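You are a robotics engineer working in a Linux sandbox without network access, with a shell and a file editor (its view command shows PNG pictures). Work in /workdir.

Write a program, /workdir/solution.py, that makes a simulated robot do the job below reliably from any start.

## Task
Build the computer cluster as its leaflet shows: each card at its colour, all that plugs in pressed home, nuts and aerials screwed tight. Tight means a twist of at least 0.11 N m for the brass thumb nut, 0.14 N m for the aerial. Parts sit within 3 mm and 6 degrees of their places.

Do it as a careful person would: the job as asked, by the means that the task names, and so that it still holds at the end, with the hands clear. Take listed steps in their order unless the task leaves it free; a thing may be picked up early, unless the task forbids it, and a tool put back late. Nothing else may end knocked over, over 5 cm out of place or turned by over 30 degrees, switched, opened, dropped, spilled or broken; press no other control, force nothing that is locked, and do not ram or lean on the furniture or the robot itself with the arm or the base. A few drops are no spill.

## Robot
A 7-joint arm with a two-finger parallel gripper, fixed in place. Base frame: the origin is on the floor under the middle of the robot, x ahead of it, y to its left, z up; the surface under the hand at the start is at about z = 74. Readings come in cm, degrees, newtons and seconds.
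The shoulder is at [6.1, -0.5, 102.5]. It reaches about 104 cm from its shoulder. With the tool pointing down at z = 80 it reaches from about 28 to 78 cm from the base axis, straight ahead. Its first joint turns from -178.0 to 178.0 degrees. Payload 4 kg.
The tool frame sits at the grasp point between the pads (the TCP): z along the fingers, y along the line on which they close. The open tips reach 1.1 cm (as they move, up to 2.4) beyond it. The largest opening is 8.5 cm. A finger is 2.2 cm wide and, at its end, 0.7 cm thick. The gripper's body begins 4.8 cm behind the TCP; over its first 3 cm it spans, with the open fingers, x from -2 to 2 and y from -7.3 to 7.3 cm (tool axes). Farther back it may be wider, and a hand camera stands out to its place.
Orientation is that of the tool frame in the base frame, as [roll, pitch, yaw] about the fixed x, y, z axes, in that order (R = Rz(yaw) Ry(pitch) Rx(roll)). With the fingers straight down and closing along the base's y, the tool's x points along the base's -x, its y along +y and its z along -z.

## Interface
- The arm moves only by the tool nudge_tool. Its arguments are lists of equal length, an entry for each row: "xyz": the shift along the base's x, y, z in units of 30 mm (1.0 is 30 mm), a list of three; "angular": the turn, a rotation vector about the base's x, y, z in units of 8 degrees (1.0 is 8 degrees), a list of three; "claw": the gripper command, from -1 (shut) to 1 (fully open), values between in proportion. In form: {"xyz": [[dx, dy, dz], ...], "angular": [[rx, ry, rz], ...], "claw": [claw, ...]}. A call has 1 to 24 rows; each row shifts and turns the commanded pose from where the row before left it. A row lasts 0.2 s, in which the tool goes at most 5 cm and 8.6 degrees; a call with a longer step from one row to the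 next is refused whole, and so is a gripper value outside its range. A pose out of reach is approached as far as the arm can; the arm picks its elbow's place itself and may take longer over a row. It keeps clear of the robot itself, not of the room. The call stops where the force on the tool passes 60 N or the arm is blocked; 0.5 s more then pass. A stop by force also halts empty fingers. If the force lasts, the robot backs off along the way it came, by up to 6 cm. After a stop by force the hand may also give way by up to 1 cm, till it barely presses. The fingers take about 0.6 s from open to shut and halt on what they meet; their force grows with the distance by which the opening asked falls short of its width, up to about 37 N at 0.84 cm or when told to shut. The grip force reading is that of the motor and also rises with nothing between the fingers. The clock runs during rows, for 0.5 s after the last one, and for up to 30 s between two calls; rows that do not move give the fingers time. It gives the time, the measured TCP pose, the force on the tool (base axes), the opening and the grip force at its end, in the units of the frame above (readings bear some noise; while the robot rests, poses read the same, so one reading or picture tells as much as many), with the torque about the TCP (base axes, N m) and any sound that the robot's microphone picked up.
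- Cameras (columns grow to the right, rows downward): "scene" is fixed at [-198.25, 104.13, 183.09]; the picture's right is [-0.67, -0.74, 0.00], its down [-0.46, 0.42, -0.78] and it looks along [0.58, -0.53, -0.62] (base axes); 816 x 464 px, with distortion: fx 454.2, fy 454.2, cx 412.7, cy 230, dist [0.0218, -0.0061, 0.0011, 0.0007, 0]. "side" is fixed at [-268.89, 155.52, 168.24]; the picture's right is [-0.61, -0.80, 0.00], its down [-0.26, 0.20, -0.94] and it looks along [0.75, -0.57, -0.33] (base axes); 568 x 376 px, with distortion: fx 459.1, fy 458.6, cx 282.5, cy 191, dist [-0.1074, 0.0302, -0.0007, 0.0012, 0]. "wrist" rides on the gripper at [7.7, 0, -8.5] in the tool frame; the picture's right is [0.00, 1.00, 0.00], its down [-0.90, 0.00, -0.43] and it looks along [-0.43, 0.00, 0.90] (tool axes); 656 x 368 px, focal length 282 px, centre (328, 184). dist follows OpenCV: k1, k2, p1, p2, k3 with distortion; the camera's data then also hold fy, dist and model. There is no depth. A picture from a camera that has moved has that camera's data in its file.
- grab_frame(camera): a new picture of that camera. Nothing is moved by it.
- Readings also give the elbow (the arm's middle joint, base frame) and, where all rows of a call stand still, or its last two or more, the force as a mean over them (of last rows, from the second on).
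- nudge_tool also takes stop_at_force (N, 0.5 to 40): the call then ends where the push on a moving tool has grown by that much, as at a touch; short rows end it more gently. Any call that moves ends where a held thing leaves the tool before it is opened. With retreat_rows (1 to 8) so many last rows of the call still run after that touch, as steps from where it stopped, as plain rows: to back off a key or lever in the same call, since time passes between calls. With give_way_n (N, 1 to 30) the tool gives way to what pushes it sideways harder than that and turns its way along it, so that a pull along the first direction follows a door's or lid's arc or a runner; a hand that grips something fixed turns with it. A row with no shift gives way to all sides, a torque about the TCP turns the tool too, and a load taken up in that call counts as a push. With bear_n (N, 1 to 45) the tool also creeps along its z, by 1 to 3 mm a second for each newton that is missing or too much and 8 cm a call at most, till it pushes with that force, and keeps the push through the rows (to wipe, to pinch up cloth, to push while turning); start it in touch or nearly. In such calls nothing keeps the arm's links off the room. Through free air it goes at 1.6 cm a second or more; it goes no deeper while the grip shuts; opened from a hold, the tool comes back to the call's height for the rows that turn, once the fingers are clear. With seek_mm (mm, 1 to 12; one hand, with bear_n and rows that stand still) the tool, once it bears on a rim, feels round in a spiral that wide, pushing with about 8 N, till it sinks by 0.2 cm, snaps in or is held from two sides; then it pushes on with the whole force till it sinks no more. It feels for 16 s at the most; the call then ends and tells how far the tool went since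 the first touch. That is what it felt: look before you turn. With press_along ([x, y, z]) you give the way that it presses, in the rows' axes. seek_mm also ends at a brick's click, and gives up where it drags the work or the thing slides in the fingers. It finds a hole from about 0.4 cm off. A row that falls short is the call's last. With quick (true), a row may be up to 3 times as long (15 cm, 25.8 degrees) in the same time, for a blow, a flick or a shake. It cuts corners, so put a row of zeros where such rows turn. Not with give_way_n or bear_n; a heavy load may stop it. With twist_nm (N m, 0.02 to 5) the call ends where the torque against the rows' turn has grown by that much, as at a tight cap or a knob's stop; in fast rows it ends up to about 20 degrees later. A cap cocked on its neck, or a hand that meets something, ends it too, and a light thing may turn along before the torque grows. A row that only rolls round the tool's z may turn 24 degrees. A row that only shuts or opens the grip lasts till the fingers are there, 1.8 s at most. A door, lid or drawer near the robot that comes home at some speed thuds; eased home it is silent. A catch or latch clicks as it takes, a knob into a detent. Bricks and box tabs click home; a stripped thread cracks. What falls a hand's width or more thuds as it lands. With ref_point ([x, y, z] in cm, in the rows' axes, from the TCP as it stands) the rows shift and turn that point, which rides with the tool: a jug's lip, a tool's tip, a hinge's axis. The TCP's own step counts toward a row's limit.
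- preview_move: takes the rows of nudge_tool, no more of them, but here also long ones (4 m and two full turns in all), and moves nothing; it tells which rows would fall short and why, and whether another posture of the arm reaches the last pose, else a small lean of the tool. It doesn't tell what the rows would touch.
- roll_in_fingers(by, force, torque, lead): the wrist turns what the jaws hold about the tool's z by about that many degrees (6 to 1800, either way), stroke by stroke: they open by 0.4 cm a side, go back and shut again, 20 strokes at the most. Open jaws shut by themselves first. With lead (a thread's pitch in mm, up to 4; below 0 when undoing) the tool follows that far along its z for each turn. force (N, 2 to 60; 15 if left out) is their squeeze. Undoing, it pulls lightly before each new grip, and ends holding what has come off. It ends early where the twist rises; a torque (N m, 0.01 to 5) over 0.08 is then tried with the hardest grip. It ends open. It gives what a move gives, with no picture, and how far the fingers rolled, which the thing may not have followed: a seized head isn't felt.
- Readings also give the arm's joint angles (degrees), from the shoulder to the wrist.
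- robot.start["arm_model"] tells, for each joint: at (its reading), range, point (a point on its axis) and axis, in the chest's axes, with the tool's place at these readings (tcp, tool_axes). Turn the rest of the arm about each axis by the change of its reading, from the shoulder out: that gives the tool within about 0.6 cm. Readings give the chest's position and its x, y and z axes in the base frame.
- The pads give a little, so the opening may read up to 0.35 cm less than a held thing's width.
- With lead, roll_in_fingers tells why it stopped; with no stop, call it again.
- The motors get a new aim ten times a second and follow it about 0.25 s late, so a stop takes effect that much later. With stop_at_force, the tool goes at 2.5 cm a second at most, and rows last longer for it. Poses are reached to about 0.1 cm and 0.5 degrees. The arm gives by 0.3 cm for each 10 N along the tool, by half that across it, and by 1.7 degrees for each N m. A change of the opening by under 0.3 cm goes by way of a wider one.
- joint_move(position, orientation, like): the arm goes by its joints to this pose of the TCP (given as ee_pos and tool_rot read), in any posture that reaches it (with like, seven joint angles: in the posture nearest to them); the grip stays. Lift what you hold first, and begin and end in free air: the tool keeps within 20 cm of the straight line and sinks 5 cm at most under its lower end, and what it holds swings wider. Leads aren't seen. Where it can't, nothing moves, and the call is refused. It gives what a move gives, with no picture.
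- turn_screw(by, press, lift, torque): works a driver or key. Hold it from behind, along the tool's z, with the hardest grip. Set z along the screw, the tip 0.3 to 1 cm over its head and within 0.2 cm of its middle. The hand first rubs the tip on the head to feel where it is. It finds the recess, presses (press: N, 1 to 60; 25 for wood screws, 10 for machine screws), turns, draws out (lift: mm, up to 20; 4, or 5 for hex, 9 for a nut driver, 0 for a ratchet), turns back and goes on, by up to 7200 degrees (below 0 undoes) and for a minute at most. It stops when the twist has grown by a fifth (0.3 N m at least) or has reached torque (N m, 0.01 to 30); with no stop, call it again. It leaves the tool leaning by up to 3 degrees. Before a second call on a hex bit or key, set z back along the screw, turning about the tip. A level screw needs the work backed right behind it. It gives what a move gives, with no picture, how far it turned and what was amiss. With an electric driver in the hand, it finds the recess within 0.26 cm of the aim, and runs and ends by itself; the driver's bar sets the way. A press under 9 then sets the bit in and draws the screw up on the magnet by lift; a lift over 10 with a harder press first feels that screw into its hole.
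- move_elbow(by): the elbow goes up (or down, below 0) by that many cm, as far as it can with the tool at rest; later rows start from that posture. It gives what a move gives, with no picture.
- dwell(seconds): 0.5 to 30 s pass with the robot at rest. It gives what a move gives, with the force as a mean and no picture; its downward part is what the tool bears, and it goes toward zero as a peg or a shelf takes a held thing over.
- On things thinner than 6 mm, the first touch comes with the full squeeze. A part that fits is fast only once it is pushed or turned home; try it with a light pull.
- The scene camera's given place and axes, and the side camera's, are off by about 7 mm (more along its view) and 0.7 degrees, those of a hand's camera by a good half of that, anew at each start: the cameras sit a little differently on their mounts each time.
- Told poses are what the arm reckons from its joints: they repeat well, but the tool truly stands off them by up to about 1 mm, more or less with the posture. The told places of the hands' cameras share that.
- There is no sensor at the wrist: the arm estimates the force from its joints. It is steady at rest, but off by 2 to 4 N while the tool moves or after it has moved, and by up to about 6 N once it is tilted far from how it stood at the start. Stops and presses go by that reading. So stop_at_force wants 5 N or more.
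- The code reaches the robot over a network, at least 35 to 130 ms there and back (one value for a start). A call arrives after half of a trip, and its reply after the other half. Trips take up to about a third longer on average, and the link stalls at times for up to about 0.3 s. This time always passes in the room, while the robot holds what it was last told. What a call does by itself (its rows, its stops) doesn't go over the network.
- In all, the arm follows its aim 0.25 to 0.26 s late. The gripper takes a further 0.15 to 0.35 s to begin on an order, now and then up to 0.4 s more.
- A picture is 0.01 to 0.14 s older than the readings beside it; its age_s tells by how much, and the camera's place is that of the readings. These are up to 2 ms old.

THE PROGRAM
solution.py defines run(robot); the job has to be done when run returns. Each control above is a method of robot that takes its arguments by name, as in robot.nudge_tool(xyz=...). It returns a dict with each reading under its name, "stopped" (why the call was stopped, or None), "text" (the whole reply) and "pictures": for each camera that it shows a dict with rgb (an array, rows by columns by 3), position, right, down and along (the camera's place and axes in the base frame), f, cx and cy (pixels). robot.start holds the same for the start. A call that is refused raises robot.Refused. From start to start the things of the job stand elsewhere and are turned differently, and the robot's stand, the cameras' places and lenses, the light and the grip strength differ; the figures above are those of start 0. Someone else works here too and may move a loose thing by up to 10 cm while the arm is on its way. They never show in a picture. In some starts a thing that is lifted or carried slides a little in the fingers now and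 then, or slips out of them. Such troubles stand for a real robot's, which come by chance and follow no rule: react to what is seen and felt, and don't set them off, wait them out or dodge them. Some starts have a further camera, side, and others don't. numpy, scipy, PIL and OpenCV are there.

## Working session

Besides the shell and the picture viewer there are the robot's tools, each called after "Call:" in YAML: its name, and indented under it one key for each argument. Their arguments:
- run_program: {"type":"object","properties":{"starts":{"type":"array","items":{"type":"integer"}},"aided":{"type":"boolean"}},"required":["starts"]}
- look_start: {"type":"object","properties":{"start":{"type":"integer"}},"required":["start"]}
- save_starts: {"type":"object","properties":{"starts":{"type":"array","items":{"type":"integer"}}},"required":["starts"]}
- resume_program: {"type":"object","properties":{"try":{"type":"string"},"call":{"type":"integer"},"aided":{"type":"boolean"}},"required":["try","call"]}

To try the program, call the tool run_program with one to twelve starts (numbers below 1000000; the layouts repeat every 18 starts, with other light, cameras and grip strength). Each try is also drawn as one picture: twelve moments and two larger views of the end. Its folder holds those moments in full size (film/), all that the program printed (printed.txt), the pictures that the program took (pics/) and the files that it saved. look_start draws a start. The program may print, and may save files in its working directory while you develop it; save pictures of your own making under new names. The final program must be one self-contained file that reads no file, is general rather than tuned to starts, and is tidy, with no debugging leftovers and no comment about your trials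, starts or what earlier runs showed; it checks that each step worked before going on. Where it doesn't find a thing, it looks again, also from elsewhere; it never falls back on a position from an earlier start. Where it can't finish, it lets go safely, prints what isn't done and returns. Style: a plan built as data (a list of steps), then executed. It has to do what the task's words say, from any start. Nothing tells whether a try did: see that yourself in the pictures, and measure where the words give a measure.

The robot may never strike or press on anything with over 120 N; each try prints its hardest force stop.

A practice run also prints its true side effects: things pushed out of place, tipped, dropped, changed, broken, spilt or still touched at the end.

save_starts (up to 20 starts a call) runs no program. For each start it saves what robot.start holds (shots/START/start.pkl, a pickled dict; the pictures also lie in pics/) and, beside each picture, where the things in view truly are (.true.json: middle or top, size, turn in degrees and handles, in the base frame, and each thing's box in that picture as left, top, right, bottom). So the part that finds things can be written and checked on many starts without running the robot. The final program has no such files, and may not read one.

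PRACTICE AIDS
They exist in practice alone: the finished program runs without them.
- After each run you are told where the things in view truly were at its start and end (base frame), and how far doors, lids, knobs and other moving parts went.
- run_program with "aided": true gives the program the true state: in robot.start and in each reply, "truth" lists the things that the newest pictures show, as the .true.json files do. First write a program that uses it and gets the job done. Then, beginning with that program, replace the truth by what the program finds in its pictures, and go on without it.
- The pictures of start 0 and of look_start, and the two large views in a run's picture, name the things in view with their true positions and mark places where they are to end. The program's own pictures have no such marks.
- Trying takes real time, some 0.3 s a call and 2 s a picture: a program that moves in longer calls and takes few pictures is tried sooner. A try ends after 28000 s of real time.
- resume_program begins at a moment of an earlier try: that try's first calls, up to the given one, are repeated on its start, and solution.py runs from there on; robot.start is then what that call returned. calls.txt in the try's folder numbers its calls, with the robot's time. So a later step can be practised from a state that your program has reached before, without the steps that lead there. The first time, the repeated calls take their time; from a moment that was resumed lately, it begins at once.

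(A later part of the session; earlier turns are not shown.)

Call:
run_program:
  starts: [18,19,20,21,22,23,24,25,27,28,29,31]

```text
start 18: the program crashed; ended at 240 s after 98 calls; force stops 0; side effects: cl power is still touched; picture: runs/014_start18/film.png
truly, at the start (base frame, cm): cluster chassis middle [41.4, 45.3, 79.6], turned -58.0 degrees; dust filter middle [64.9, 29.1, 77.9], turned -45.0 degrees; cluster fan middle [32.8, 30.0, 77.0], turned -121.0 degrees; locking bar middle [11.9, 61.1, 74.4], turned 155.0 degrees; red computer card middle [25.5, 65.7, 78.6], turned -45.0 degrees; boot stick middle [6.6, 57.0, 76.2], turned -45.0 degrees; yellow computer card middle [20.4, 70.8, 78.6], turned -45.0 degrees; boot stick middle [9.1, 54.6, 76.2], turned -45.0 degrees; green computer card middle [28.0, 63.2, 78.6], turned -45.0 degrees; blue computer card middle [22.9, 68.3, 78.6], turned -45.0 degrees; boot stick middle [13.9, 49.8, 76.2], turned -45.0 degrees; storage drive middle [59.3, 34.8, 78.3], turned -45.0 degrees; storage drive middle [62.1, 32.0, 78.3], turned -45.0 degrees; power module middle [57.5, 9.7, 75.7], turned 84.0 degrees; radio module middle [72.1, 22.3, 75.3], turned 122.0 degrees; brass thumb nut middle [25.7, 35.7, 74.6], turned -53.0 degrees
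truly, at the end (base frame, cm): cluster chassis middle [41.2, 44.9, 79.6], turned -56.0 degrees; dust filter middle [64.9, 29.1, 77.9], turned -45.0 degrees; cluster fan middle [32.8, 30.0, 77.0], turned -121.0 degrees; locking bar middle [11.9, 61.1, 74.4], turned 155.0 degrees; red computer card middle [25.5, 65.7, 78.6], turned -45.0 degrees; boot stick middle [6.6, 57.0, 76.2], turned -45.0 degrees; yellow computer card middle [20.4, 70.8, 78.6], turned -45.0 degrees; boot stick middle [9.1, 54.6, 76.2], turned -45.0 degrees; green computer card middle [28.0, 63.2, 78.6], turned -45.0 degrees; blue computer card middle [22.9, 68.3, 78.6], turned -45.0 degrees; boot stick middle [13.9, 49.8, 76.2], turned -45.0 degrees; storage drive middle [59.3, 34.8, 78.3], turned -45.0 degrees; storage drive middle [62.1, 32.0, 78.3], turned -45.0 degrees; power module middle [32.6, 45.2, 78.8], turned -57.0 degrees; brass thumb nut middle [25.7, 35.7, 74.6], turned -53.0 degrees; aerial middle [57.3, 21.9, 78.9], turned -45.0 degrees
power module: stopped in row 1: the held thing left the tool; the commanded pose is now the measured one
power module: it does not sit at its height
power module: it did not go in
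Traceback (most recent call last):
  File "solution.py", line 1714, in run
    if not RESUME: return _run(Proxy(robot))
                          ~~~~^^^^^^^^^^^^^^
  File "solution.py", line 1655, in run
    builder.carry_out(plan[0])
    ~~~~~~~~~~~~~~~~~^^^^^^^^^
  File "solution.py", line 1629, in carry_out
    self.put_aside()
    ~~~~~~~~~~~~~~^^
  File "solution.py", line 1607, in put_aside
    for site in sum(self.stopovers(part), []):
                    ~~~~~~~~~~~~~~^^^^^^
  File "solution.py", line 1484, in stopovers
    return upright * part.kind.stands + pockets, sum(lying, [])
           ~~~~~~~~^~~~~~~~~~~~~~~~~~
TypeError: can't multiply sequence by non-int of type 'numpy.bool'

start 19: the program ran to its end; ended at 887 s after 391 calls; force stops 0; side effects: none; picture: runs/014_start19/film.png
truly, at the start (base frame, cm): cluster chassis middle [52.3, 36.8, 79.6], turned -45.0 degrees; dust filter middle [79.1, 22.1, 77.9], turned -45.0 degrees; cluster fan middle [63.6, 18.3, 77.0], turned -59.0 degrees; locking bar middle [37.7, 28.1, 74.4], turned -29.0 degrees; red computer card middle [39.6, 58.7, 78.6], turned -45.0 degrees; boot stick middle [20.8, 49.9, 76.2], turned -45.0 degrees; yellow computer card middle [34.5, 63.8, 78.6], turned -45.0 degrees; boot stick middle [23.2, 47.5, 76.2], turned -45.0 degrees; green computer card middle [42.2, 56.1, 78.6], turned -45.0 degrees; boot stick middle [25.6, 45.1, 76.2], turned -45.0 degrees; blue computer card middle [37.1, 61.2, 78.6], turned -45.0 degrees; boot stick middle [28.0, 42.7, 76.2], turned -45.0 degrees; storage drive middle [73.4, 27.7, 78.3], turned -45.0 degrees; storage drive middle [76.2, 24.9, 78.3], turned -45.0 degrees; power module middle [44.2, 20.5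, 75.7], turned 176.0 degrees; radio module middle [73.1, 5.7, 75.3], turned -7.0 degrees
truly, at the end (base frame, cm): cluster chassis middle [52.3, 36.8, 79.6], turned -45.0 degrees; dust filter middle [42.8, 46.3, 78.6], turned 135.0 degrees; cluster fan middle [63.6, 18.3, 77.0], turned -59.0 degrees; locking bar middle [37.7, 28.1, 74.4], turned -29.0 degrees; red computer card middle [39.6, 58.7, 78.6], turned -45.0 degrees; boot stick middle [20.8, 49.9, 76.2], turned -45.0 degrees; yellow computer card middle [34.5, 63.8, 78.6], turned -45.0 degrees; boot stick middle [23.2, 47.5, 76.2], turned -45.0 degrees; green computer card middle [42.2, 56.1, 78.6], turned -45.0 degrees; boot stick middle [25.6, 45.1, 76.2], turned -45.0 degrees; blue computer card middle [37.1, 61.2, 78.6], turned -45.0 degrees; boot stick middle [28.0, 42.7, 76.2], turned -45.0 degrees; storage drive middle [73.4, 27.7, 78.3], turned -45.0 degrees; storage drive middle [76.2, 24.9, 78.3], turned -45.0 degrees; power module middle [43.8, 35.6, 76.9], turned 135.0 degrees; radio module middle [51.1, 28.2, 76.5], turned -45.0 degrees
dust filter: it does not sit at its height
dust filter: the fingers did not close on it as they should
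dust filter: the fingers did not close on it as they should
dust filter: the dust filter was not found
dust filter: the dust filter was not found
dust filter: the dust filter was not found
dust filter: the dust filter was not found
dust filter: the dust filter was not found
Stopped, as the dust filter could not be put in. Not done: dust filter, fan, drive, drive, red card, yellow card, green card, blue card, locking bar, thumb nut, thumb nut, boot stick, boot stick, boot stick, boot stick, aerial, aerial

start 20: the program ran to its end; ended at 1070 s after 447 calls; force stops 0; side effects: none; picture: runs/014_start20/film.png
truly, at the start (base frame, cm): cluster chassis middle [48.8, 40.3, 79.6], turned -45.0 degrees; dust filter middle [75.5, 25.6, 77.9], turned -45.0 degrees; cluster fan middle [72.1, 41.0, 77.0], turned -68.0 degrees; locking bar middle [34.9, 35.8, 74.4], turned 134.0 degrees; red computer card middle [36.1, 62.2, 78.6], turned -45.0 degrees; boot stick middle [17.3, 53.5, 76.2], turned -45.0 degrees; yellow computer card middle [31.0, 67.3, 78.6], turned -45.0 degrees; boot stick middle [19.7, 51.1, 76.2], turned -45.0 degrees; green computer card middle [38.6, 59.7, 78.6], turned -45.0 degrees; boot stick middle [22.1, 48.6, 76.2], turned -45.0 degrees; blue computer card middle [33.5, 64.8, 78.6], turned -45.0 degrees; boot stick middle [24.5, 46.2, 76.2], turned -45.0 degrees; storage drive middle [69.9, 31.3, 78.3], turned -45.0 degrees; storage drive middle [72.7, 28.4, 78.3], turned -45.0 degrees; power module middle [52.7, 11.8, 75.3], turned -58.0 degrees; brass thumb nut middle [26.0, 36.5, 74.6], turned 175.0 degrees
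truly, at the end (base frame, cm): cluster chassis middle [48.8, 40.3, 79.6], turned -45.0 degrees; dust filter middle [39.3, 49.8, 78.6], turned -45.0 degrees; cluster fan middle [72.1, 41.0, 77.0], turned -68.0 degrees; locking bar middle [34.9, 35.8, 74.4], turned 134.0 degrees; red computer card middle [36.1, 62.2, 78.6], turned -45.0 degrees; boot stick middle [17.3, 53.5, 76.2], turned -45.0 degrees; yellow computer card middle [31.0, 67.3, 78.6], turned -45.0 degrees; boot stick middle [19.7, 51.1, 76.2], turned -45.0 degrees; green computer card middle [38.6, 59.7, 78.6], turned -45.0 degrees; boot stick middle [22.1, 48.6, 76.2], turned -45.0 degrees; blue computer card middle [33.5, 64.8, 78.6], turned -45.0 degrees; boot stick middle [24.5, 46.2, 76.2], turned -45.0 degrees; storage drive middle [69.9, 31.3, 78.3], turned -45.0 degrees; storage drive middle [72.7, 28.4, 78.3], turned -45.0 degrees; power module middle [40.2, 39.1, 76.9], turned 135.0 degrees; radio module middle [47.6, 31.8, 76.5], turned 133.0 degrees
dust filter: it does not sit at its height
dust filter: the fingers did not close on it as they should
dust filter: the fingers did not close on it as they should
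dust filter: the dust filter was not found
dust filter: the dust filter was not found
dust filter: the dust filter was not found
dust filter: the dust filter was not found
dust filter: the dust filter was not found
Stopped, as the dust filter could not be put in. Not done: dust filter, fan, drive, drive, red card, yellow card, green card, blue card, locking bar, thumb nut, thumb nut, boot stick, boot stick, boot stick, boot stick, aerial, aerial

start 21: the program ran to its end; ended at 927 s after 389 calls; force stops 0; side effects: none; picture: runs/014_start21/film.png
truly, at the start (base frame, cm): cluster chassis middle [41.7, 47.4, 79.6], turned -45.0 degrees; dust filter middle [68.4, 32.7, 77.9], turned -45.0 degrees; cluster fan middle [59.0, 21.1, 77.0], turned 81.0 degrees; locking bar middle [14.7, 48.8, 74.4], turned -33.0 degrees; red computer card middle [29.0, 69.3, 78.6], turned -45.0 degrees; boot stick middle [10.2, 60.5, 76.2], turned -45.0 degrees; yellow computer card middle [23.9, 74.4, 78.6], turned -45.0 degrees; boot stick middle [12.6, 58.1, 76.2], turned -45.0 degrees; green computer card middle [31.6, 66.7, 78.6], turned -45.0 degrees; boot stick middle [15.0, 55.7, 76.2], turned -45.0 degrees; blue computer card middle [26.5, 71.8, 78.6], turned -45.0 degrees; boot stick middle [17.4, 53.3, 76.2], turned -45.0 degrees; storage drive middle [62.8, 38.3, 78.3], turned -45.0 degrees; storage drive middle [65.6, 35.5, 78.3], turned -45.0 degrees; power module middle [44.9, 17.6, 75.7], turned -125.0 degrees; radio module middle [66.4, 11.2, 75.3], turned -141.0 degrees
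truly, at the end (base frame, cm): cluster chassis middle [41.7, 47.4, 79.6], turned -45.0 degrees; dust filter middle [32.2, 56.8, 78.6], turned -45.0 degrees; cluster fan middle [59.0, 21.1, 77.0], turned 81.0 degrees; locking bar middle [14.7, 48.8, 74.4], turned -33.0 degrees; red computer card middle [29.0, 69.3, 78.6], turned -45.0 degrees; boot stick middle [10.2, 60.5, 76.2], turned -45.0 degrees; yellow computer card middle [23.9, 74.4, 78.6], turned -45.0 degrees; boot stick middle [12.6, 58.1, 76.2], turned -45.0 degrees; green computer card middle [31.6, 66.7, 78.6], turned -45.0 degrees; boot stick middle [15.0, 55.7, 76.2], turned -45.0 degrees; blue computer card middle [26.5, 71.8, 78.6], turned -45.0 degrees; boot stick middle [17.4, 53.3, 76.2], turned -45.0 degrees; storage drive middle [62.8, 38.3, 78.3], turned -45.0 degrees; storage drive middle [65.6, 35.5, 78.3], turned -45.0 degrees; power module middle [33.1, 46.2, 77.0], turned -46.0 degrees; radio module middle [40.5, 38.8, 76.5], turned -45.0 degrees
dust filter: it does not sit at its height
dust filter: the fingers did not close on it as they should
dust filter: the fingers did not close on it as they should
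dust filter: the dust filter was not found
dust filter: the dust filter was not found
dust filter: the dust filter was not found
dust filter: the dust filter was not found
dust filter: the dust filter was not found
Stopped, as the dust filter could not be put in. Not done: dust filter, fan, drive, drive, red card, yellow card, green card, blue card, locking bar, thumb nut, thumb nut, boot stick, boot stick, boot stick, boot stick, aerial, aerial

start 22: the program crashed; ended at 399 s after 130 calls; force stops 0; side effects: cl filter is still touched; picture: runs/014_start22/film.png
truly, at the start (base frame, cm): cluster chassis middle [48.8, 33.2, 79.6], turned -45.0 degrees; dust filter middle [75.5, 18.5, 77.9], turned -45.0 degrees; cluster fan middle [57.3, -2.7, 77.0], turned -171.0 degrees; locking bar middle [27.6, 27.9, 74.4], turned 135.0 degrees; red computer card middle [36.1, 55.1, 78.6], turned -45.0 degrees; boot stick middle [17.3, 46.4, 76.2], turned -45.0 degrees; yellow computer card middle [31.0, 60.2, 78.6], turned -45.0 degrees; boot stick middle [19.7, 44.0, 76.2], turned -45.0 degrees; green computer card middle [38.6, 52.6, 78.6], turned -45.0 degrees; boot stick middle [22.1, 41.6, 76.2], turned -45.0 degrees; blue computer card middle [33.5, 57.7, 78.6], turned -45.0 degrees; boot stick middle [24.5, 39.2, 76.2], turned -45.0 degrees; storage drive middle [69.9, 24.2, 78.3], turned -45.0 degrees; storage drive middle [72.7, 21.4, 78.3], turned -45.0 degrees; power module middle [74.2, -0.4, 75.7], turned -100.0 degrees; radio module middle [50.3, 8.2, 75.3], turned -101.0 degrees
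truly, at the end (base frame, cm): cluster chassis middle [47.8, 35.5, 79.6], turned -43.0 degrees; dust filter middle [44.5, 41.7, 93.1], turned 30.0 degrees; cluster fan middle [57.3, -2.7, 77.0], turned -171.0 degrees; locking bar middle [27.6, 27.9, 74.4], turned 135.0 degrees; red computer card middle [36.1, 55.1, 78.6], turned -45.0 degrees; boot stick middle [17.3, 46.4, 76.2], turned -45.0 degrees; yellow computer card middle [31.0, 60.2, 78.6], turned -45.0 degrees; boot stick middle [19.7, 44.0, 76.2], turned -45.0 degrees; green computer card middle [38.6, 52.6, 78.6], turned -45.0 degrees; boot stick middle [22.1, 41.6, 76.2], turned -45.0 degrees; blue computer card middle [33.5, 57.7, 78.6], turned -45.0 degrees; boot stick middle [24.5, 39.2, 76.2], turned -45.0 degrees; storage drive middle [69.9, 24.2, 78.3], turned -45.0 degrees; storage drive middle [72.7, 21.4, 78.3], turned -45.0 degrees; power module middle [39.3, 34.0, 76.9], turned -43.0 degrees; radio module middle [46.9, 26.9, 76.5], turned 137.0 degrees
dust filter: it does not sit at its height
dust filter: the chassis was not where it had been seen
dust filter: the chassis was not where it had been seen
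Traceback (most recent call last):
  File "solution.py", line 1714, in run
    if not RESUME: return _run(Proxy(robot))
                          ~~~~^^^^^^^^^^^^^^
  File "solution.py", line 1655, in run
    builder.carry_out(plan[0])
    ~~~~~~~~~~~~~~~~~^^^^^^^^^
  File "solution.py", line 1629, in carry_out
    self.put_aside()
    ~~~~~~~~~~~~~~^^
  File "solution.py", line 1607, in put_aside
    for site in sum(self.stopovers(part), []):
                    ~~~~~~~~~~~~~~^^^^^^
  File "solution.py", line 1484, in stopovers
    return upright * part.kind.stands + pockets, sum(lying, [])
           ~~~~~~~~^~~~~~~~~~~~~~~~~~
TypeError: can't multiply sequence by non-int of type 'numpy.bool'

start 23: the program crashed; ended at 335 s after 122 calls; force stops 0; side effects: none; picture: runs/014_start23/film.png
truly, at the start (base frame, cm): cluster chassis middle [55.9, 33.2, 79.6], turned -45.0 degrees; dust filter middle [82.6, 18.5, 77.9], turned -45.0 degrees; cluster fan middle [86.3, 5.1, 77.0], turned 94.0 degrees; locking bar middle [48.4, 19.2, 74.4], turned -35.0 degrees; red computer card middle [43.2, 55.1, 78.6], turned -45.0 degrees; boot stick middle [24.3, 46.4, 76.2], turned -45.0 degrees; yellow computer card middle [38.1, 60.2, 78.6], turned -45.0 degrees; boot stick middle [26.7, 44.0, 76.2], turned -45.0 degrees; green computer card middle [45.7, 52.6, 78.6], turned -45.0 degrees; boot stick middle [29.1, 41.6, 76.2], turned -45.0 degrees; blue computer card middle [40.6, 57.7, 78.6], turned -45.0 degrees; boot stick middle [31.5, 39.2, 76.2], turned -45.0 degrees; storage drive middle [76.9, 24.2, 78.3], turned -45.0 degrees; storage drive middle [79.8, 21.4, 78.3], turned -45.0 degrees; power module middle [71.3, 15.9, 75.7],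 turned 113.0 degrees; radio module middle [76.5, 33.4, 75.3], turned 52.0 degrees
truly, at the end (base frame, cm): cluster chassis middle [55.9, 33.2, 79.6], turned -45.0 degrees; dust filter middle [46.3, 42.6, 78.6], turned 135.0 degrees; cluster fan middle [86.3, 5.1, 77.0], turned 94.0 degrees; locking bar middle [48.4, 19.2, 74.4], turned -35.0 degrees; red computer card middle [43.2, 55.1, 78.6], turned -45.0 degrees; boot stick middle [24.3, 46.4, 76.2], turned -45.0 degrees; yellow computer card middle [38.1, 60.2, 78.6], turned -45.0 degrees; boot stick middle [26.7, 44.0, 76.2], turned -45.0 degrees; green computer card middle [45.7, 52.6, 78.6], turned -45.0 degrees; boot stick middle [29.1, 41.6, 76.2], turned -45.0 degrees; blue computer card middle [40.6, 57.7, 78.6], turned -45.0 degrees; boot stick middle [31.5, 39.2, 76.2], turned -45.0 degrees; storage drive middle [76.9, 24.2, 78.3], turned -45.0 degrees; storage drive middle [79.8, 21.4, 78.3], turned -45.0 degrees; power module middle [47.3, 31.9, 76.9], turned 135.0 degrees; radio module middle [54.7, 24.6, 76.5], turned -46.0 degrees
dust filter: it does not sit at its height
dust filter: the fingers did not close on it as they should
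Traceback (most recent call last):
  File "solution.py", line 1714, in run
    if not RESUME: return _run(Proxy(robot))
                          ~~~~^^^^^^^^^^^^^^
  File "solution.py", line 1655, in run
    builder.carry_out(plan[0])
    ~~~~~~~~~~~~~~~~~^^^^^^^^^
  File "solution.py", line 1631, in carry_out
    return self.attempt(part, step, failures)
           ~~~~~~~~~~~~^^^^^^^^^^^^^^^^^^^^^^
  File "solution.py", line 1594, in attempt
    site = seat if part.holder is self.arm else self.fetch(part, seat)
                                                ~~~~~~~~~~^^^^^^^^^^^^
  File "solution.py", line 1498, in fetch
    for site in destinations():
                ~~~~~~~~~~~~^^
  File "solution.py", line 1494, in destinations
    upright, lying = self.stopovers(part)
                     ~~~~~~~~~~~~~~^^^^^^
  File "solution.py", line 1484, in stopovers
    return upright * part.kind.stands + pockets, sum(lying, [])
           ~~~~~~~~^~~~~~~~~~~~~~~~~~
TypeError: can't multiply sequence by non-int of type 'numpy.bool'

start 24: the program did not end by itself; ended at 67 s after 41 calls; force stops 0; side effects: none; picture: runs/014_start24/film.png
truly, at the start (base frame, cm): cluster chassis middle [43.4, 33.7, 79.6], turned -25.0 degrees; dust filter middle [68.4, 18.5, 77.9], turned -45.0 degrees; cluster fan middle [60.5, -7.1, 77.0], turned 45.0 degrees; locking bar middle [32.9, 20.5, 74.4], turned -41.0 degrees; red computer card middle [29.0, 55.1, 78.6], turned -45.0 degrees; boot stick middle [10.2, 46.4, 76.2], turned -45.0 degrees; yellow computer card middle [23.9, 60.2, 78.6], turned -45.0 degrees; boot stick middle [12.6, 44.0, 76.2], turned -45.0 degrees; green computer card middle [31.6, 52.6, 78.6], turned -45.0 degrees;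 boot stick middle [15.0, 41.6, 76.2], turned -45.0 degrees; blue computer card middle [26.5, 57.7, 78.6], turned -45.0 degrees; boot stick middle [17.4, 39.2, 76.2], turned -45.0 degrees; storage drive middle [62.8, 24.2, 78.3], turned -45.0 degrees; storage drive middle [65.6, 21.4, 78.3], turned -45.0 degrees; power module middle [64.4, -1.1, 75.7], turned -94.0 degrees; radio module middle [48.4, -1.2, 75.3], turned 154.0 degrees
truly, at the end (base frame, cm): cluster chassis middle [43.4, 33.7, 79.6], turned -25.0 degrees; dust filter middle [68.4, 18.5, 77.9], turned -45.0 degrees; cluster fan middle [60.5, -7.1, 77.0], turned 45.0 degrees; locking bar middle [32.9, 20.5, 74.4], turned -41.0 degrees; red computer card middle [29.0, 55.1, 78.6], turned -45.0 degrees; boot stick middle [10.2, 46.4, 76.2], turned -45.0 degrees; yellow computer card middle [23.9, 60.2, 78.6], turned -45.0 degrees; boot stick middle [12.6, 44.0, 76.2], turned -45.0 degrees; green computer card middle [31.6, 52.6, 78.6], turned -45.0 degrees; boot stick middle [15.0, 41.6, 76.2], turned -45.0 degrees; blue computer card middle [26.5, 57.7, 78.6], turned -45.0 degrees; boot stick middle [17.4, 39.2, 76.2], turned -45.0 degrees; storage drive middle [62.8, 24.2, 78.3], turned -45.0 degrees; storage drive middle [65.6, 21.4, 78.3], turned -45.0 degrees; power module middle [64.4, -1.1, 75.7], turned -94.0 degrees; radio module middle [48.4, -1.2, 75.3], turned 154.0 degrees

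start 25: the program ran to its end; ended at 984 s after 441 calls; force stops 0; side effects: none; picture: runs/014_start25/film.png
truly, at the start (base frame, cm): cluster chassis middle [45.3, 43.8, 79.6], turned -45.0 degrees; dust filter middle [72.0, 29.1, 77.9], turned -45.0 degrees; cluster fan middle [51.9, 59.3, 77.0], turned 37.0 degrees; locking bar middle [25.4, 35.3, 74.4], turned 132.0 degrees; red computer card middle [32.5, 65.7, 78.6], turned -45.0 degrees; boot stick middle [13.7, 57.0, 76.2], turned -45.0 degrees; yellow computer card middle [27.5, 70.8, 78.6], turned -45.0 degrees; boot stick middle [16.1, 54.6, 76.2], turned -45.0 degrees; green computer card middle [35.1, 63.2, 78.6], turned -45.0 degrees; boot stick middle [18.5, 52.2, 76.2], turned -45.0 degrees; blue computer card middle [30.0, 68.3, 78.6], turned -45.0 degrees; boot stick middle [20.9, 49.8, 76.2], turned -45.0 degrees; storage drive middle [66.3, 34.8, 78.3], turned -45.0 degrees; storage drive middle [69.2, 32.0, 78.3], turned -45.0 degrees; power module middle [58.0, 25.4, 75.7], turned 84.0 degrees; radio module middle [47.0, 24.2, 75.3], turned 135.0 degrees
truly, at the end (base frame, cm): cluster chassis middle [45.3, 43.9, 79.6], turned -45.0 degrees; dust filter middle [40.0, 53.2, 77.1], turned -54.0 degrees; cluster fan middle [51.9, 59.3, 77.0], turned 37.0 degrees; locking bar middle [25.4, 35.3, 74.4], turned 132.0 degrees; red computer card middle [32.5, 65.7, 78.6], turned -45.0 degrees; boot stick middle [13.7, 57.0, 76.2], turned -45.0 degrees; yellow computer card middle [27.5, 70.8, 78.6], turned -45.0 degrees; boot stick middle [16.1, 54.6, 76.2], turned -45.0 degrees; green computer card middle [35.1, 63.2, 78.6], turned -45.0 degrees; boot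 stick middle [18.5, 52.2, 76.2], turned -45.0 degrees; blue computer card middle [30.0, 68.3, 78.6], turned -45.0 degrees; boot stick middle [20.9, 49.8, 76.2], turned -45.0 degrees; storage drive middle [66.3, 34.8, 78.3], turned -45.0 degrees; storage drive middle [69.2, 32.0, 78.3], turned -45.0 degrees; power module middle [36.7, 42.7, 76.9], turned 135.0 degrees; radio module middle [44.1, 35.3, 76.5], turned 135.0 degrees
dust filter: stopped in row 1: the held thing left the tool; the commanded pose is now the measured one
dust filter: the dust filter was not found
dust filter: the dust filter was not found
dust filter: the dust filter was not found
dust filter: the dust filter was not found
dust filter: the dust filter was not found
dust filter: the dust filter was not found
dust filter: the dust filter was not found
Stopped, as the dust filter could not be put in. Not done: dust filter, fan, drive, drive, red card, yellow card, green card, blue card, locking bar, thumb nut, thumb nut, boot stick, boot stick, boot stick, boot stick, aerial, aerial

start 27: the program ran to its end; ended at 933 s after 392 calls; force stops 0; side effects: none; picture: runs/014_start27/film.png
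truly, at the start (base frame, cm): cluster chassis middle [34.6, 40.3, 79.6], turned -45.0 degrees; dust filter middle [61.4, 25.6, 77.9], turned -45.0 degrees; cluster fan middle [73.5, 34.3, 77.0], turned -22.0 degrees; locking bar middle [25.0, 25.7, 74.4], turned 133.0 degrees; red computer card middle [21.9, 62.2, 78.6], turned -45.0 degrees; boot stick middle [3.1, 53.5, 76.2], turned -45.0 degrees; yellow computer card middle [16.8, 67.3, 78.6], turned -45.0 degrees; boot stick middle [5.5, 51.1, 76.2], turned -45.0 degrees; green computer card middle [24.5, 59.7, 78.6], turned -45.0 degrees; boot stick middle [7.9, 48.6, 76.2], turned -45.0 degrees; blue computer card middle [19.4, 64.8, 78.6], turned -45.0 degrees; boot stick middle [10.3, 46.2, 76.2], turned -45.0 degrees; storage drive middle [55.7, 31.3, 78.3], turned -45.0 degrees; storage drive middle [58.5, 28.4, 78.3], turned -45.0 degrees; power module middle [45.3, 21.9, 75.7], turned 161.0 degrees; radio module middle [51.0, 14.8, 75.3], turned 69.0 degrees
truly, at the end (base frame, cm): cluster chassis middle [34.7, 40.3, 79.6], turned -45.0 degrees; dust filter middle [25.2, 49.8, 78.6], turned -45.0 degrees; cluster fan middle [73.5, 34.3, 77.0], turned -22.0 degrees; locking bar middle [25.0, 25.7, 74.4], turned 133.0 degrees; red computer card middle [21.9, 62.2, 78.6], turned -45.0 degrees; boot stick middle [3.1, 53.5, 76.2], turned -45.0 degrees; yellow computer card middle [16.8, 67.3, 78.6], turned -45.0 degrees; boot stick middle [5.5, 51.1, 76.2], turned -45.0 degrees; green computer card middle [24.5, 59.7, 78.6], turned -45.0 degrees; boot stick middle [7.9, 48.6, 76.2], turned -45.0 degrees; blue computer card middle [19.4, 64.8, 78.6], turned -45.0 degrees; boot stick middle [10.3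, 46.2, 76.2], turned -45.0 degrees; storage drive middle [55.7, 31.3, 78.3], turned -45.0 degrees; storage drive middle [58.5, 28.4, 78.3], turned -45.0 degrees; power module middle [26.1, 39.1, 76.9], turned -45.0 degrees; radio module middle [33.4, 31.8, 76.5], turned 135.0 degrees
dust filter: it does not sit at its height
dust filter: the fingers did not close on it as they should
dust filter: the fingers did not close on it as they should
dust filter: the dust filter was not found
dust filter: the dust filter was not found
dust filter: the dust filter was not found
dust filter: the dust filter was not found
dust filter: the dust filter was not found
Stopped, as the dust filter could not be put in. Not done: dust filter, fan, drive, drive, red card, yellow card, green card, blue card, locking bar, thumb nut, thumb nut, boot stick, boot stick, boot stick, boot stick, aerial, aerial

start 28: the program ran to its end; ended at 1056 s after 422 calls; force stops 0; side effects: none; picture: runs/014_start28/film.png
truly, at the start (base frame, cm): cluster chassis middle [42.0, 51.5, 79.6], turned -46.0 degrees; dust filter middle [68.4, 32.7, 77.9], turned -45.0 degrees; cluster fan middle [74.3, 21.8, 77.0], turned 125.0 degrees; locking bar middle [10.0, 51.9, 74.4], turned 113.0 degrees; red computer card middle [29.0, 69.3, 78.6], turned -45.0 degrees; boot stick middle [10.2, 60.5, 76.2], turned -45.0 degrees; yellow computer card middle [23.9, 74.4, 78.6], turned -45.0 degrees; boot stick middle [12.6, 58.1, 76.2], turned -45.0 degrees; green computer card middle [31.6, 66.7, 78.6], turned -45.0 degrees; boot stick middle [15.0, 55.7, 76.2], turned -45.0 degrees; blue computer card middle [26.5, 71.8, 78.6], turned -45.0 degrees; boot stick middle [17.4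, 53.3, 76.2], turned -45.0 degrees; storage drive middle [62.8, 38.3, 78.3], turned -45.0 degrees; storage drive middle [65.6, 35.5, 78.3], turned -45.0 degrees; power module middle [43.1, 29.7, 75.7], turned -100.0 degrees; radio module middle [60.8, 8.7, 75.3], turned 81.0 degrees
truly, at the end (base frame, cm): cluster chassis middle [39.5, 51.1, 79.8], turned -40.0 degrees; dust filter middle [29.3, 59.8, 78.9], turned -40.0 degrees; cluster fan middle [74.3, 21.8, 77.0], turned 125.0 degrees; locking bar middle [10.0, 51.9, 74.4], turned 113.0 degrees; red computer card middle [29.0, 69.3, 78.6], turned -45.0 degrees; boot stick middle [10.2, 60.5, 76.2], turned -45.0 degrees; yellow computer card middle [23.9, 74.4, 78.6], turned -45.0 degrees; boot stick middle [12.6, 58.1, 76.2], turned -45.0 degrees; green computer card middle [31.6, 66.7, 78.6], turned -45.0 degrees; boot stick middle [15.0, 55.7, 76.2], turned -45.0 degrees; blue computer card middle [26.5, 71.8, 78.6], turned -45.0 degrees; boot stick middle [17.4, 53.3, 76.2], turned -45.0 degrees; storage drive middle [62.8, 38.3, 78.3], turned -45.0 degrees; storage drive middle [65.6, 35.5, 78.3], turned -45.0 degrees; power module middle [31.1, 49.3, 77.1], turned -41.0 degrees; radio module middle [39.0, 42.5, 76.6], turned 139.0 degrees
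dust filter: it does not sit at its height
dust filter: the chassis was not where it had been seen
dust filter: it does not sit at its height
dust filter: the dust filter was not found
dust filter: the dust filter was not found
dust filter: the dust filter was not found
dust filter: the dust filter was not found
dust filter: the dust filter was not found
Stopped, as the dust filter could not be put in. Not done: dust filter, fan, drive, drive, red card, yellow card, green card, blue card, locking bar, thumb nut, thumb nut, boot stick, boot stick, boot stick, boot stick, aerial, aerial

start 29: the program ran to its end; ended at 458 s after 167 calls; force stops 0; side effects: none; picture: runs/014_start29/film.png
truly, at the start (base frame, cm): cluster chassis middle [34.6, 40.3, 79.6], turned -45.0 degrees; dust filter middle [61.4, 25.6, 77.9], turned -45.0 degrees; cluster fan middle [41.2, 54.2, 77.0], turned -87.0 degrees; locking bar middle [6.0, 61.8, 74.4], turned 115.0 degrees; red computer card middle [21.9, 62.2, 78.6], turned -45.0 degrees; boot stick middle [3.1, 53.5, 76.2], turned -45.0 degrees; yellow computer card middle [16.8, 67.3, 78.6], turned -45.0 degrees; boot stick middle [5.5, 51.1, 76.2], turned -45.0 degrees; green computer card middle [24.5, 59.7, 78.6], turned -45.0 degrees; boot stick middle [7.9, 48.6, 76.2], turned -45.0 degrees; blue computer card middle [19.4, 64.8, 78.6], turned -45.0 degrees; boot stick middle [10.3, 46.2, 76.2], turned -45.0 degrees; storage drive middle [55.7, 31.3, 78.3], turned -45.0 degrees; storage drive middle [58.5, 28.4, 78.3], turned -45.0 degrees; power module middle [49.0, 46.4, 75.7], turned -67.0 degrees; radio module middle [34.7, 8.7, 75.3], turned -111.0 degrees
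truly, at the end (base frame, cm): cluster chassis middle [34.6, 40.3, 79.6], turned -45.0 degrees; dust filter middle [25.2, 49.8, 78.6], turned -45.0 degrees; cluster fan middle [41.2, 54.2, 77.0], turned -87.0 degrees; locking bar middle [6.0, 61.8, 74.4], turned 115.0 degrees; red computer card middle [21.9, 62.2, 78.6], turned -45.0 degrees; boot stick middle [3.1, 53.5, 76.2], turned -45.0 degrees; yellow computer card middle [16.8, 67.3, 78.6], turned -45.0 degrees; boot stick middle [5.5, 51.1, 76.2], turned -45.0 degrees; green computer card middle [24.5, 59.7, 78.6], turned -45.0 degrees; boot stick middle [7.9, 48.6, 76.2], turned -45.0 degrees; blue computer card middle [19.4, 64.8, 78.6], turned -45.0 degrees; boot stick middle [10.3, 46.2, 76.2], turned -45.0 degrees; storage drive middle [55.7, 31.3, 78.3], turned -45.0 degrees; storage drive middle [58.5, 28.4, 78.3], turned -45.0 degrees; power module middle [26.1, 39.1, 76.9], turned -45.0 degrees; radio module middle [33.4, 31.8, 76.5], turned -45.0 degrees
dust filter: there is no room to press on it
dust filter: there is no room to press on it
dust filter: there is no room to press on it
dust filter: there is no room to press on it
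dust filter: there is no room to press on it
dust filter: there is no room to press on it
dust filter: there is no room to press on it
dust filter: there is no room to press on it
Stopped, as the dust filter could not be put in. Not done: dust filter, fan, drive, drive, red card, yellow card, green card, blue card, locking bar, thumb nut, thumb nut, boot stick, boot stick, boot stick, boot stick, aerial, aerial

start 31: the program did not end by itself; ended at 26 s after 18 calls; force stops 0; side effects: none; picture: runs/014_start31/film.png
truly, at the start (base frame, cm): cluster chassis middle [48.8, 40.3, 79.6], turned -45.0 degrees; dust filter middle [75.5, 25.6, 77.9], turned -45.0 degrees; cluster fan middle [54.3, 53.3, 77.0], turned 23.0 degrees; locking bar middle [37.5, 29.0, 74.4], turned -45.0 degrees; red computer card middle [36.1, 62.2, 78.6], turned -45.0 degrees; boot stick middle [17.3, 53.5, 76.2], turned -45.0 degrees; yellow computer card middle [31.0, 67.3, 78.6], turned -45.0 degrees; boot stick middle [19.7, 51.1, 76.2], turned -45.0 degrees; green computer card middle [38.6, 59.7, 78.6], turned -45.0 degrees; boot stick middle [22.1, 48.6, 76.2], turned -45.0 degrees; blue computer card middle [33.5, 64.8, 78.6], turned -45.0 degrees; boot stick middle [24.5, 46.2, 76.2], turned -45.0 degrees; storage drive middle [69.9, 31.3, 78.3], turned -45.0 degrees; storage drive middle [72.7, 28.4, 78.3], turned -45.0 degrees; power module middle [69.2, 8.2, 75.7], turned -102.0 degrees; radio module middle [40.6, 30.1, 75.3], turned -45.0 degrees
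truly, at the end (base frame, cm): cluster chassis middle [48.8, 40.3, 79.6], turned -45.0 degrees; dust filter middle [75.5, 25.6, 77.9], turned -45.0 degrees; cluster fan middle [54.3, 53.3, 77.0], turned 23.0 degrees; locking bar middle [37.5, 29.0, 74.4], turned -45.0 degrees; red computer card middle [36.1, 62.2, 78.6], turned -45.0 degrees; boot stick middle [17.3, 53.5, 76.2], turned -45.0 degrees; yellow computer card middle [31.0, 67.3, 78.6], turned -45.0 degrees; boot stick middle [19.7, 51.1, 76.2], turned -45.0 degrees; green computer card middle [38.6, 59.7, 78.6], turned -45.0 degrees; boot stick middle [22.1, 48.6, 76.2], turned -45.0 degrees; blue computer card middle [33.5, 64.8, 78.6], turned -45.0 degrees; boot stick middle [24.5, 46.2, 76.2], turned -45.0 degrees; storage drive middle [69.9, 31.3, 78.3], turned -45.0 degrees; storage drive middle [72.7, 28.4, 78.3], turned -45.0 degrees; power module middle [69.2, 8.2, 75.7], turned -102.0 degrees; radio module middle [40.6, 30.1, 75.3], turned -45.0 degrees
```

```bash
cd /workdir; dmesg 2>/dev/null | tail -5; cat /sys/fs/cgroup/memory.events /sys/fs/cgroup/memory.peak /sys/fs/cgroup/memory.max 2>/dev/null; cat runs/014_start24/printed.txt runs/014_start31/printed.txt; tail -3 runs/014_start24/log.txt | cut -c1-200; tail -3 runs/014_start31/calls.txt | cut -c1-200; grep -h pressed runs/014_*/log.txt; df -h /workdir | tail -1; du -sh runs
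```

```text
   7 p0 c5 unwind 8.11 9.44 [175.2, -40.1, 92.5, 91.8, 57.6, 84.7, 94.8]
16 23.3 s grab_frame
17 25.4 s nudge_tool
18 25.5 s grab_frame
 178 p25 c76 pressed power module 1.41 None [0.1, -0.2, 2.2]
 252 p29 c103 pressed dust filter 1.50 None [0.3, -1.7, -0.8]
 311 p29 c113 pressed dust filter 1.71 None [1.3, 0.6, 0.4]
 262 p29 c101 pressed dust filter 1.74 None [0.2, -1.6, 2.1]
 313 p29 c100 pressed dust filter 1.65 None [0.3, 0.8, -0.6]
 304 p29 c106 pressed dust filter 1.67 None [0.7, 0.3, -0.5]
 258 p29 c100 pressed dust filter 1.76 None [-0.5, -0.5, 1.9]
 312 p31 c111 pressed dust filter 1.60 None [1.1, 0.8, 0.2]
 423 p40 c148 pressed dust filter 1.65 None [-0.5, -0.2, 0.3]
/dev/vda        252G  3.2G   79G   4% /
1.7G	runs
```

```bash
cd /workdir && sed -n '/STEP 0/,$p' runs/014_start18/log.txt | cut -c1-210 | head -60; echo; sed -n '/STEP 2/,$p' runs/014_start25/log.txt | cut -c1-210 | head -14
```

```text
  51 p13 c28 === STEP 0 power module real 674
  51 p13 c28 reach [0. 0. 0. 0. 0. 0.]
  51 p13 c28 === STEP 0 power module real 674
  59 p15 c32 inspect power module 0.48 at [57.41  9.71 75.67] [-0. -0.  1.] d [ 0.02  0.18 -0.  ] [-0.   0.  -0.6]  [0.48 0.45 0.44 0.41]
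  59 p15 c32 plan power module cost 1.74 w2.5 grip [0.   0.   1.67] lean0 roll73 open4.3 c0.07 | lean0 roll62 open3.0 c0.97 True
  67 p16 c34 follow power module 0.54 d [-0.   -0.24 -0.  ] [-0.   0.   0.3] 
  77 p16 c37 gripped power module 2.54 2.59
  80 p16 c39   ! nudge_tool None stopped in row 1: the held thing left the tool; the commanded pose is now the measured one [57.46, 9.52, 81.27] [-0.8, -1.4, 1.0] 0.00
  80 p16 c39 SETBACK power module stopped in row 1: the held thing left the tool; the commanded pose is now the measured one
  93 p19 c47 pocket power module 0.06 d [-0.13  0.13  0.  ] [-0.1 -3.2  0.2] 
  93 p19 c47 pocket yellow card hidden
  93 p19 c47 pocket yellow card hidden
 103 p21 c51 inspect power module 0.41 at [56.49 11.84 75.51] [0.   0.61 0.79] d [ 0.07 -0.13 -0.  ] [ 0.  -0.   0.7]  [0.41 0.4  0.35 0.36]
 103 p21 c51 plan power module cost 2.70 w5.1 grip [ 0.   -0.1   0.83] lean31 roll-18 open6.9 c0.77 | lean7 roll150 open6.9 c0.43 True
 112 p22 c53 follow power module 0.48 d [-0.03  0.03 -0.  ] [-0.  -0.   0.6] 
 124 p22 c57 gripped power module 5.10 5.20
 136 p23 c62 held power module 0.40 d [-0.72 -0.02  1.52] [-0.2  2.8 -0.4]  0.31
 136 p23 c62 follow chassis 0.71 d [-0.03 -0.01  0.02] [-0.  0.  0.] 
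 142 p24 c64 held power module 0.46 d [0.01 0.   0.05] [ 0.1 -4.  -0.1]  0.43
 142 p24 c64 follow chassis 0.58 d [ 0.01 -0.03  0.02] [-0.  -0.   0.1] 
 144 p24 c65 before power module [0.01 0.   1.49] 
 146 p24 c66 seek power module [0.   0.01 1.18]  None None F [-1.1, 0.0, -1.1] w 5.20 j7 130.30 
 164 p24 c67 seek power module [ 0.04 -0.21  0.29]  None [-0.01, -0.29, -0.4] F [-6.3, 2.3, 5.6] w 5.20 j7 129.10 
 171 p25 c72 follow chassis 0.66 d [-0.04 -0.21 -0.  ] [0.  0.  0.5] 
 171 p25 c72 confirm power module 0.46 d [ 0.   -0.01  0.07] [0.1 0.  0.2] 
 178 p25 c76 pressed power module 1.41 None [0.1, -0.2, 2.2]
 179 p25 c77 SETBACK power module it does not sit at its height
 187 p27 c82 inspect power module 0.45 at [32.68 46.01 77.39] [ 0.15 -0.24  0.96] d [ 0.26  0.66 -0.71] [15.1 -6.8  2.6]  [0.4  0.45]
 187 p27 c82 plan power module cost 3.78 w2.5 grip [0.   0.   1.67] lean17 roll67 open3.3 c2.11 | lean0 roll63 open3.0 c0.97 True
 194 p28 c84 follow power module 0.69 d [ 0.    0.02 -0.  ] [-0.  -0.  -0.7] 
 204 p28 c87 gripped power module 2.54 2.84
 209 p29 c91 held power module 0.57 d [-0.07 -0.05  0.19] [-0.4 -0.7 -1. ]  0.47
 209 p29 c91 follow chassis 0.71 d [-0.17 -0.2   0.01] [ 0.  -0.   0.9] 
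 215 p30 c93 held power module 0.64 d [-0.08 -0.06  0.18] [-0.3 -0.9 -1. ]  0.58
 215 p30 c93 follow chassis 0.71 d [-0.01  0.01  0.01] [ 0. -0.  0.] 
 221 p30 c94 before power module [-0.02  0.01  1.5 ] 
 223 p30 c95 seek power module [-0.01  0.04  1.48]  None None F [-2.1, -2.1, 4.6] w 2.68 j7 60.70 
 236 p30 c96 seek power module [0.12 0.05 1.04] it sank and bears again, or is held from t None [-0.28, 0.1, -0.46] F [-0.4, -1.0, 0.9] w 2.59 j7 53.30 
 238 p30 c97 SETBACK power module it did not go in
 239 p30 c98 end real 905

 195 p25 c79 === STEP 2 dust filter real 772
 195 p25 c79 plan dust filter cost 0.75 w0.8 grip [0.   0.04 5.4 ] lean7 roll22 open2.6 c0.08 | lean7 roll-17 open2.6 c0.15 True
 200 p26 c81 follow drive 0.49 d [-0.02 -0.04 -0.  ] [ 0.1 -0.2  0. ] 
 200 p26 c81 follow dust filter 0.54 d [-0.03  0.   -0.  ] [0.  0.1 0.6] 
 207 p26 c84 gripped dust filter 0.80 0.81
 215 p26 c87   ! nudge_tool thud None [35.62, 53.22, 94.71] [-2.1, -0.4, -2.2] 0.00
 215 p27 c88 held dust filter 0.50 d [ 3.63  0.04 -0.27] [ 0.3 23.8  0.8]  0.33
 215 p27 c88 follow chassis 0.52 d [ 0.01  0.02 -0.  ] [-0. -0. -0.] 
 217 p27 c89   ! nudge_tool None stopped in row 1: the held thing left the tool; the commanded pose is now the measured one [35.68, 53.28, 94.83] [-2.0, -0.1, -1.8] 0.00
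 217 p27 c89 SETBACK dust filter stopped in row 1: the held thing left the tool; the commanded pose is now the measured one
 228 p30 c96 pocket dust filter hidden
 270 p39 c115 pocket dust filter 0.01 d [-0.11  0.08 -0.  ] [-0.1 -6.  -0.1] 
 307 p48 c134 pocket dust filter 0.01 d [-0.15 -0.01 -0.  ] [ 0.  -7.  -0.1] 
 307 p48 c134 SETBACK dust filter the dust filter was not found
```

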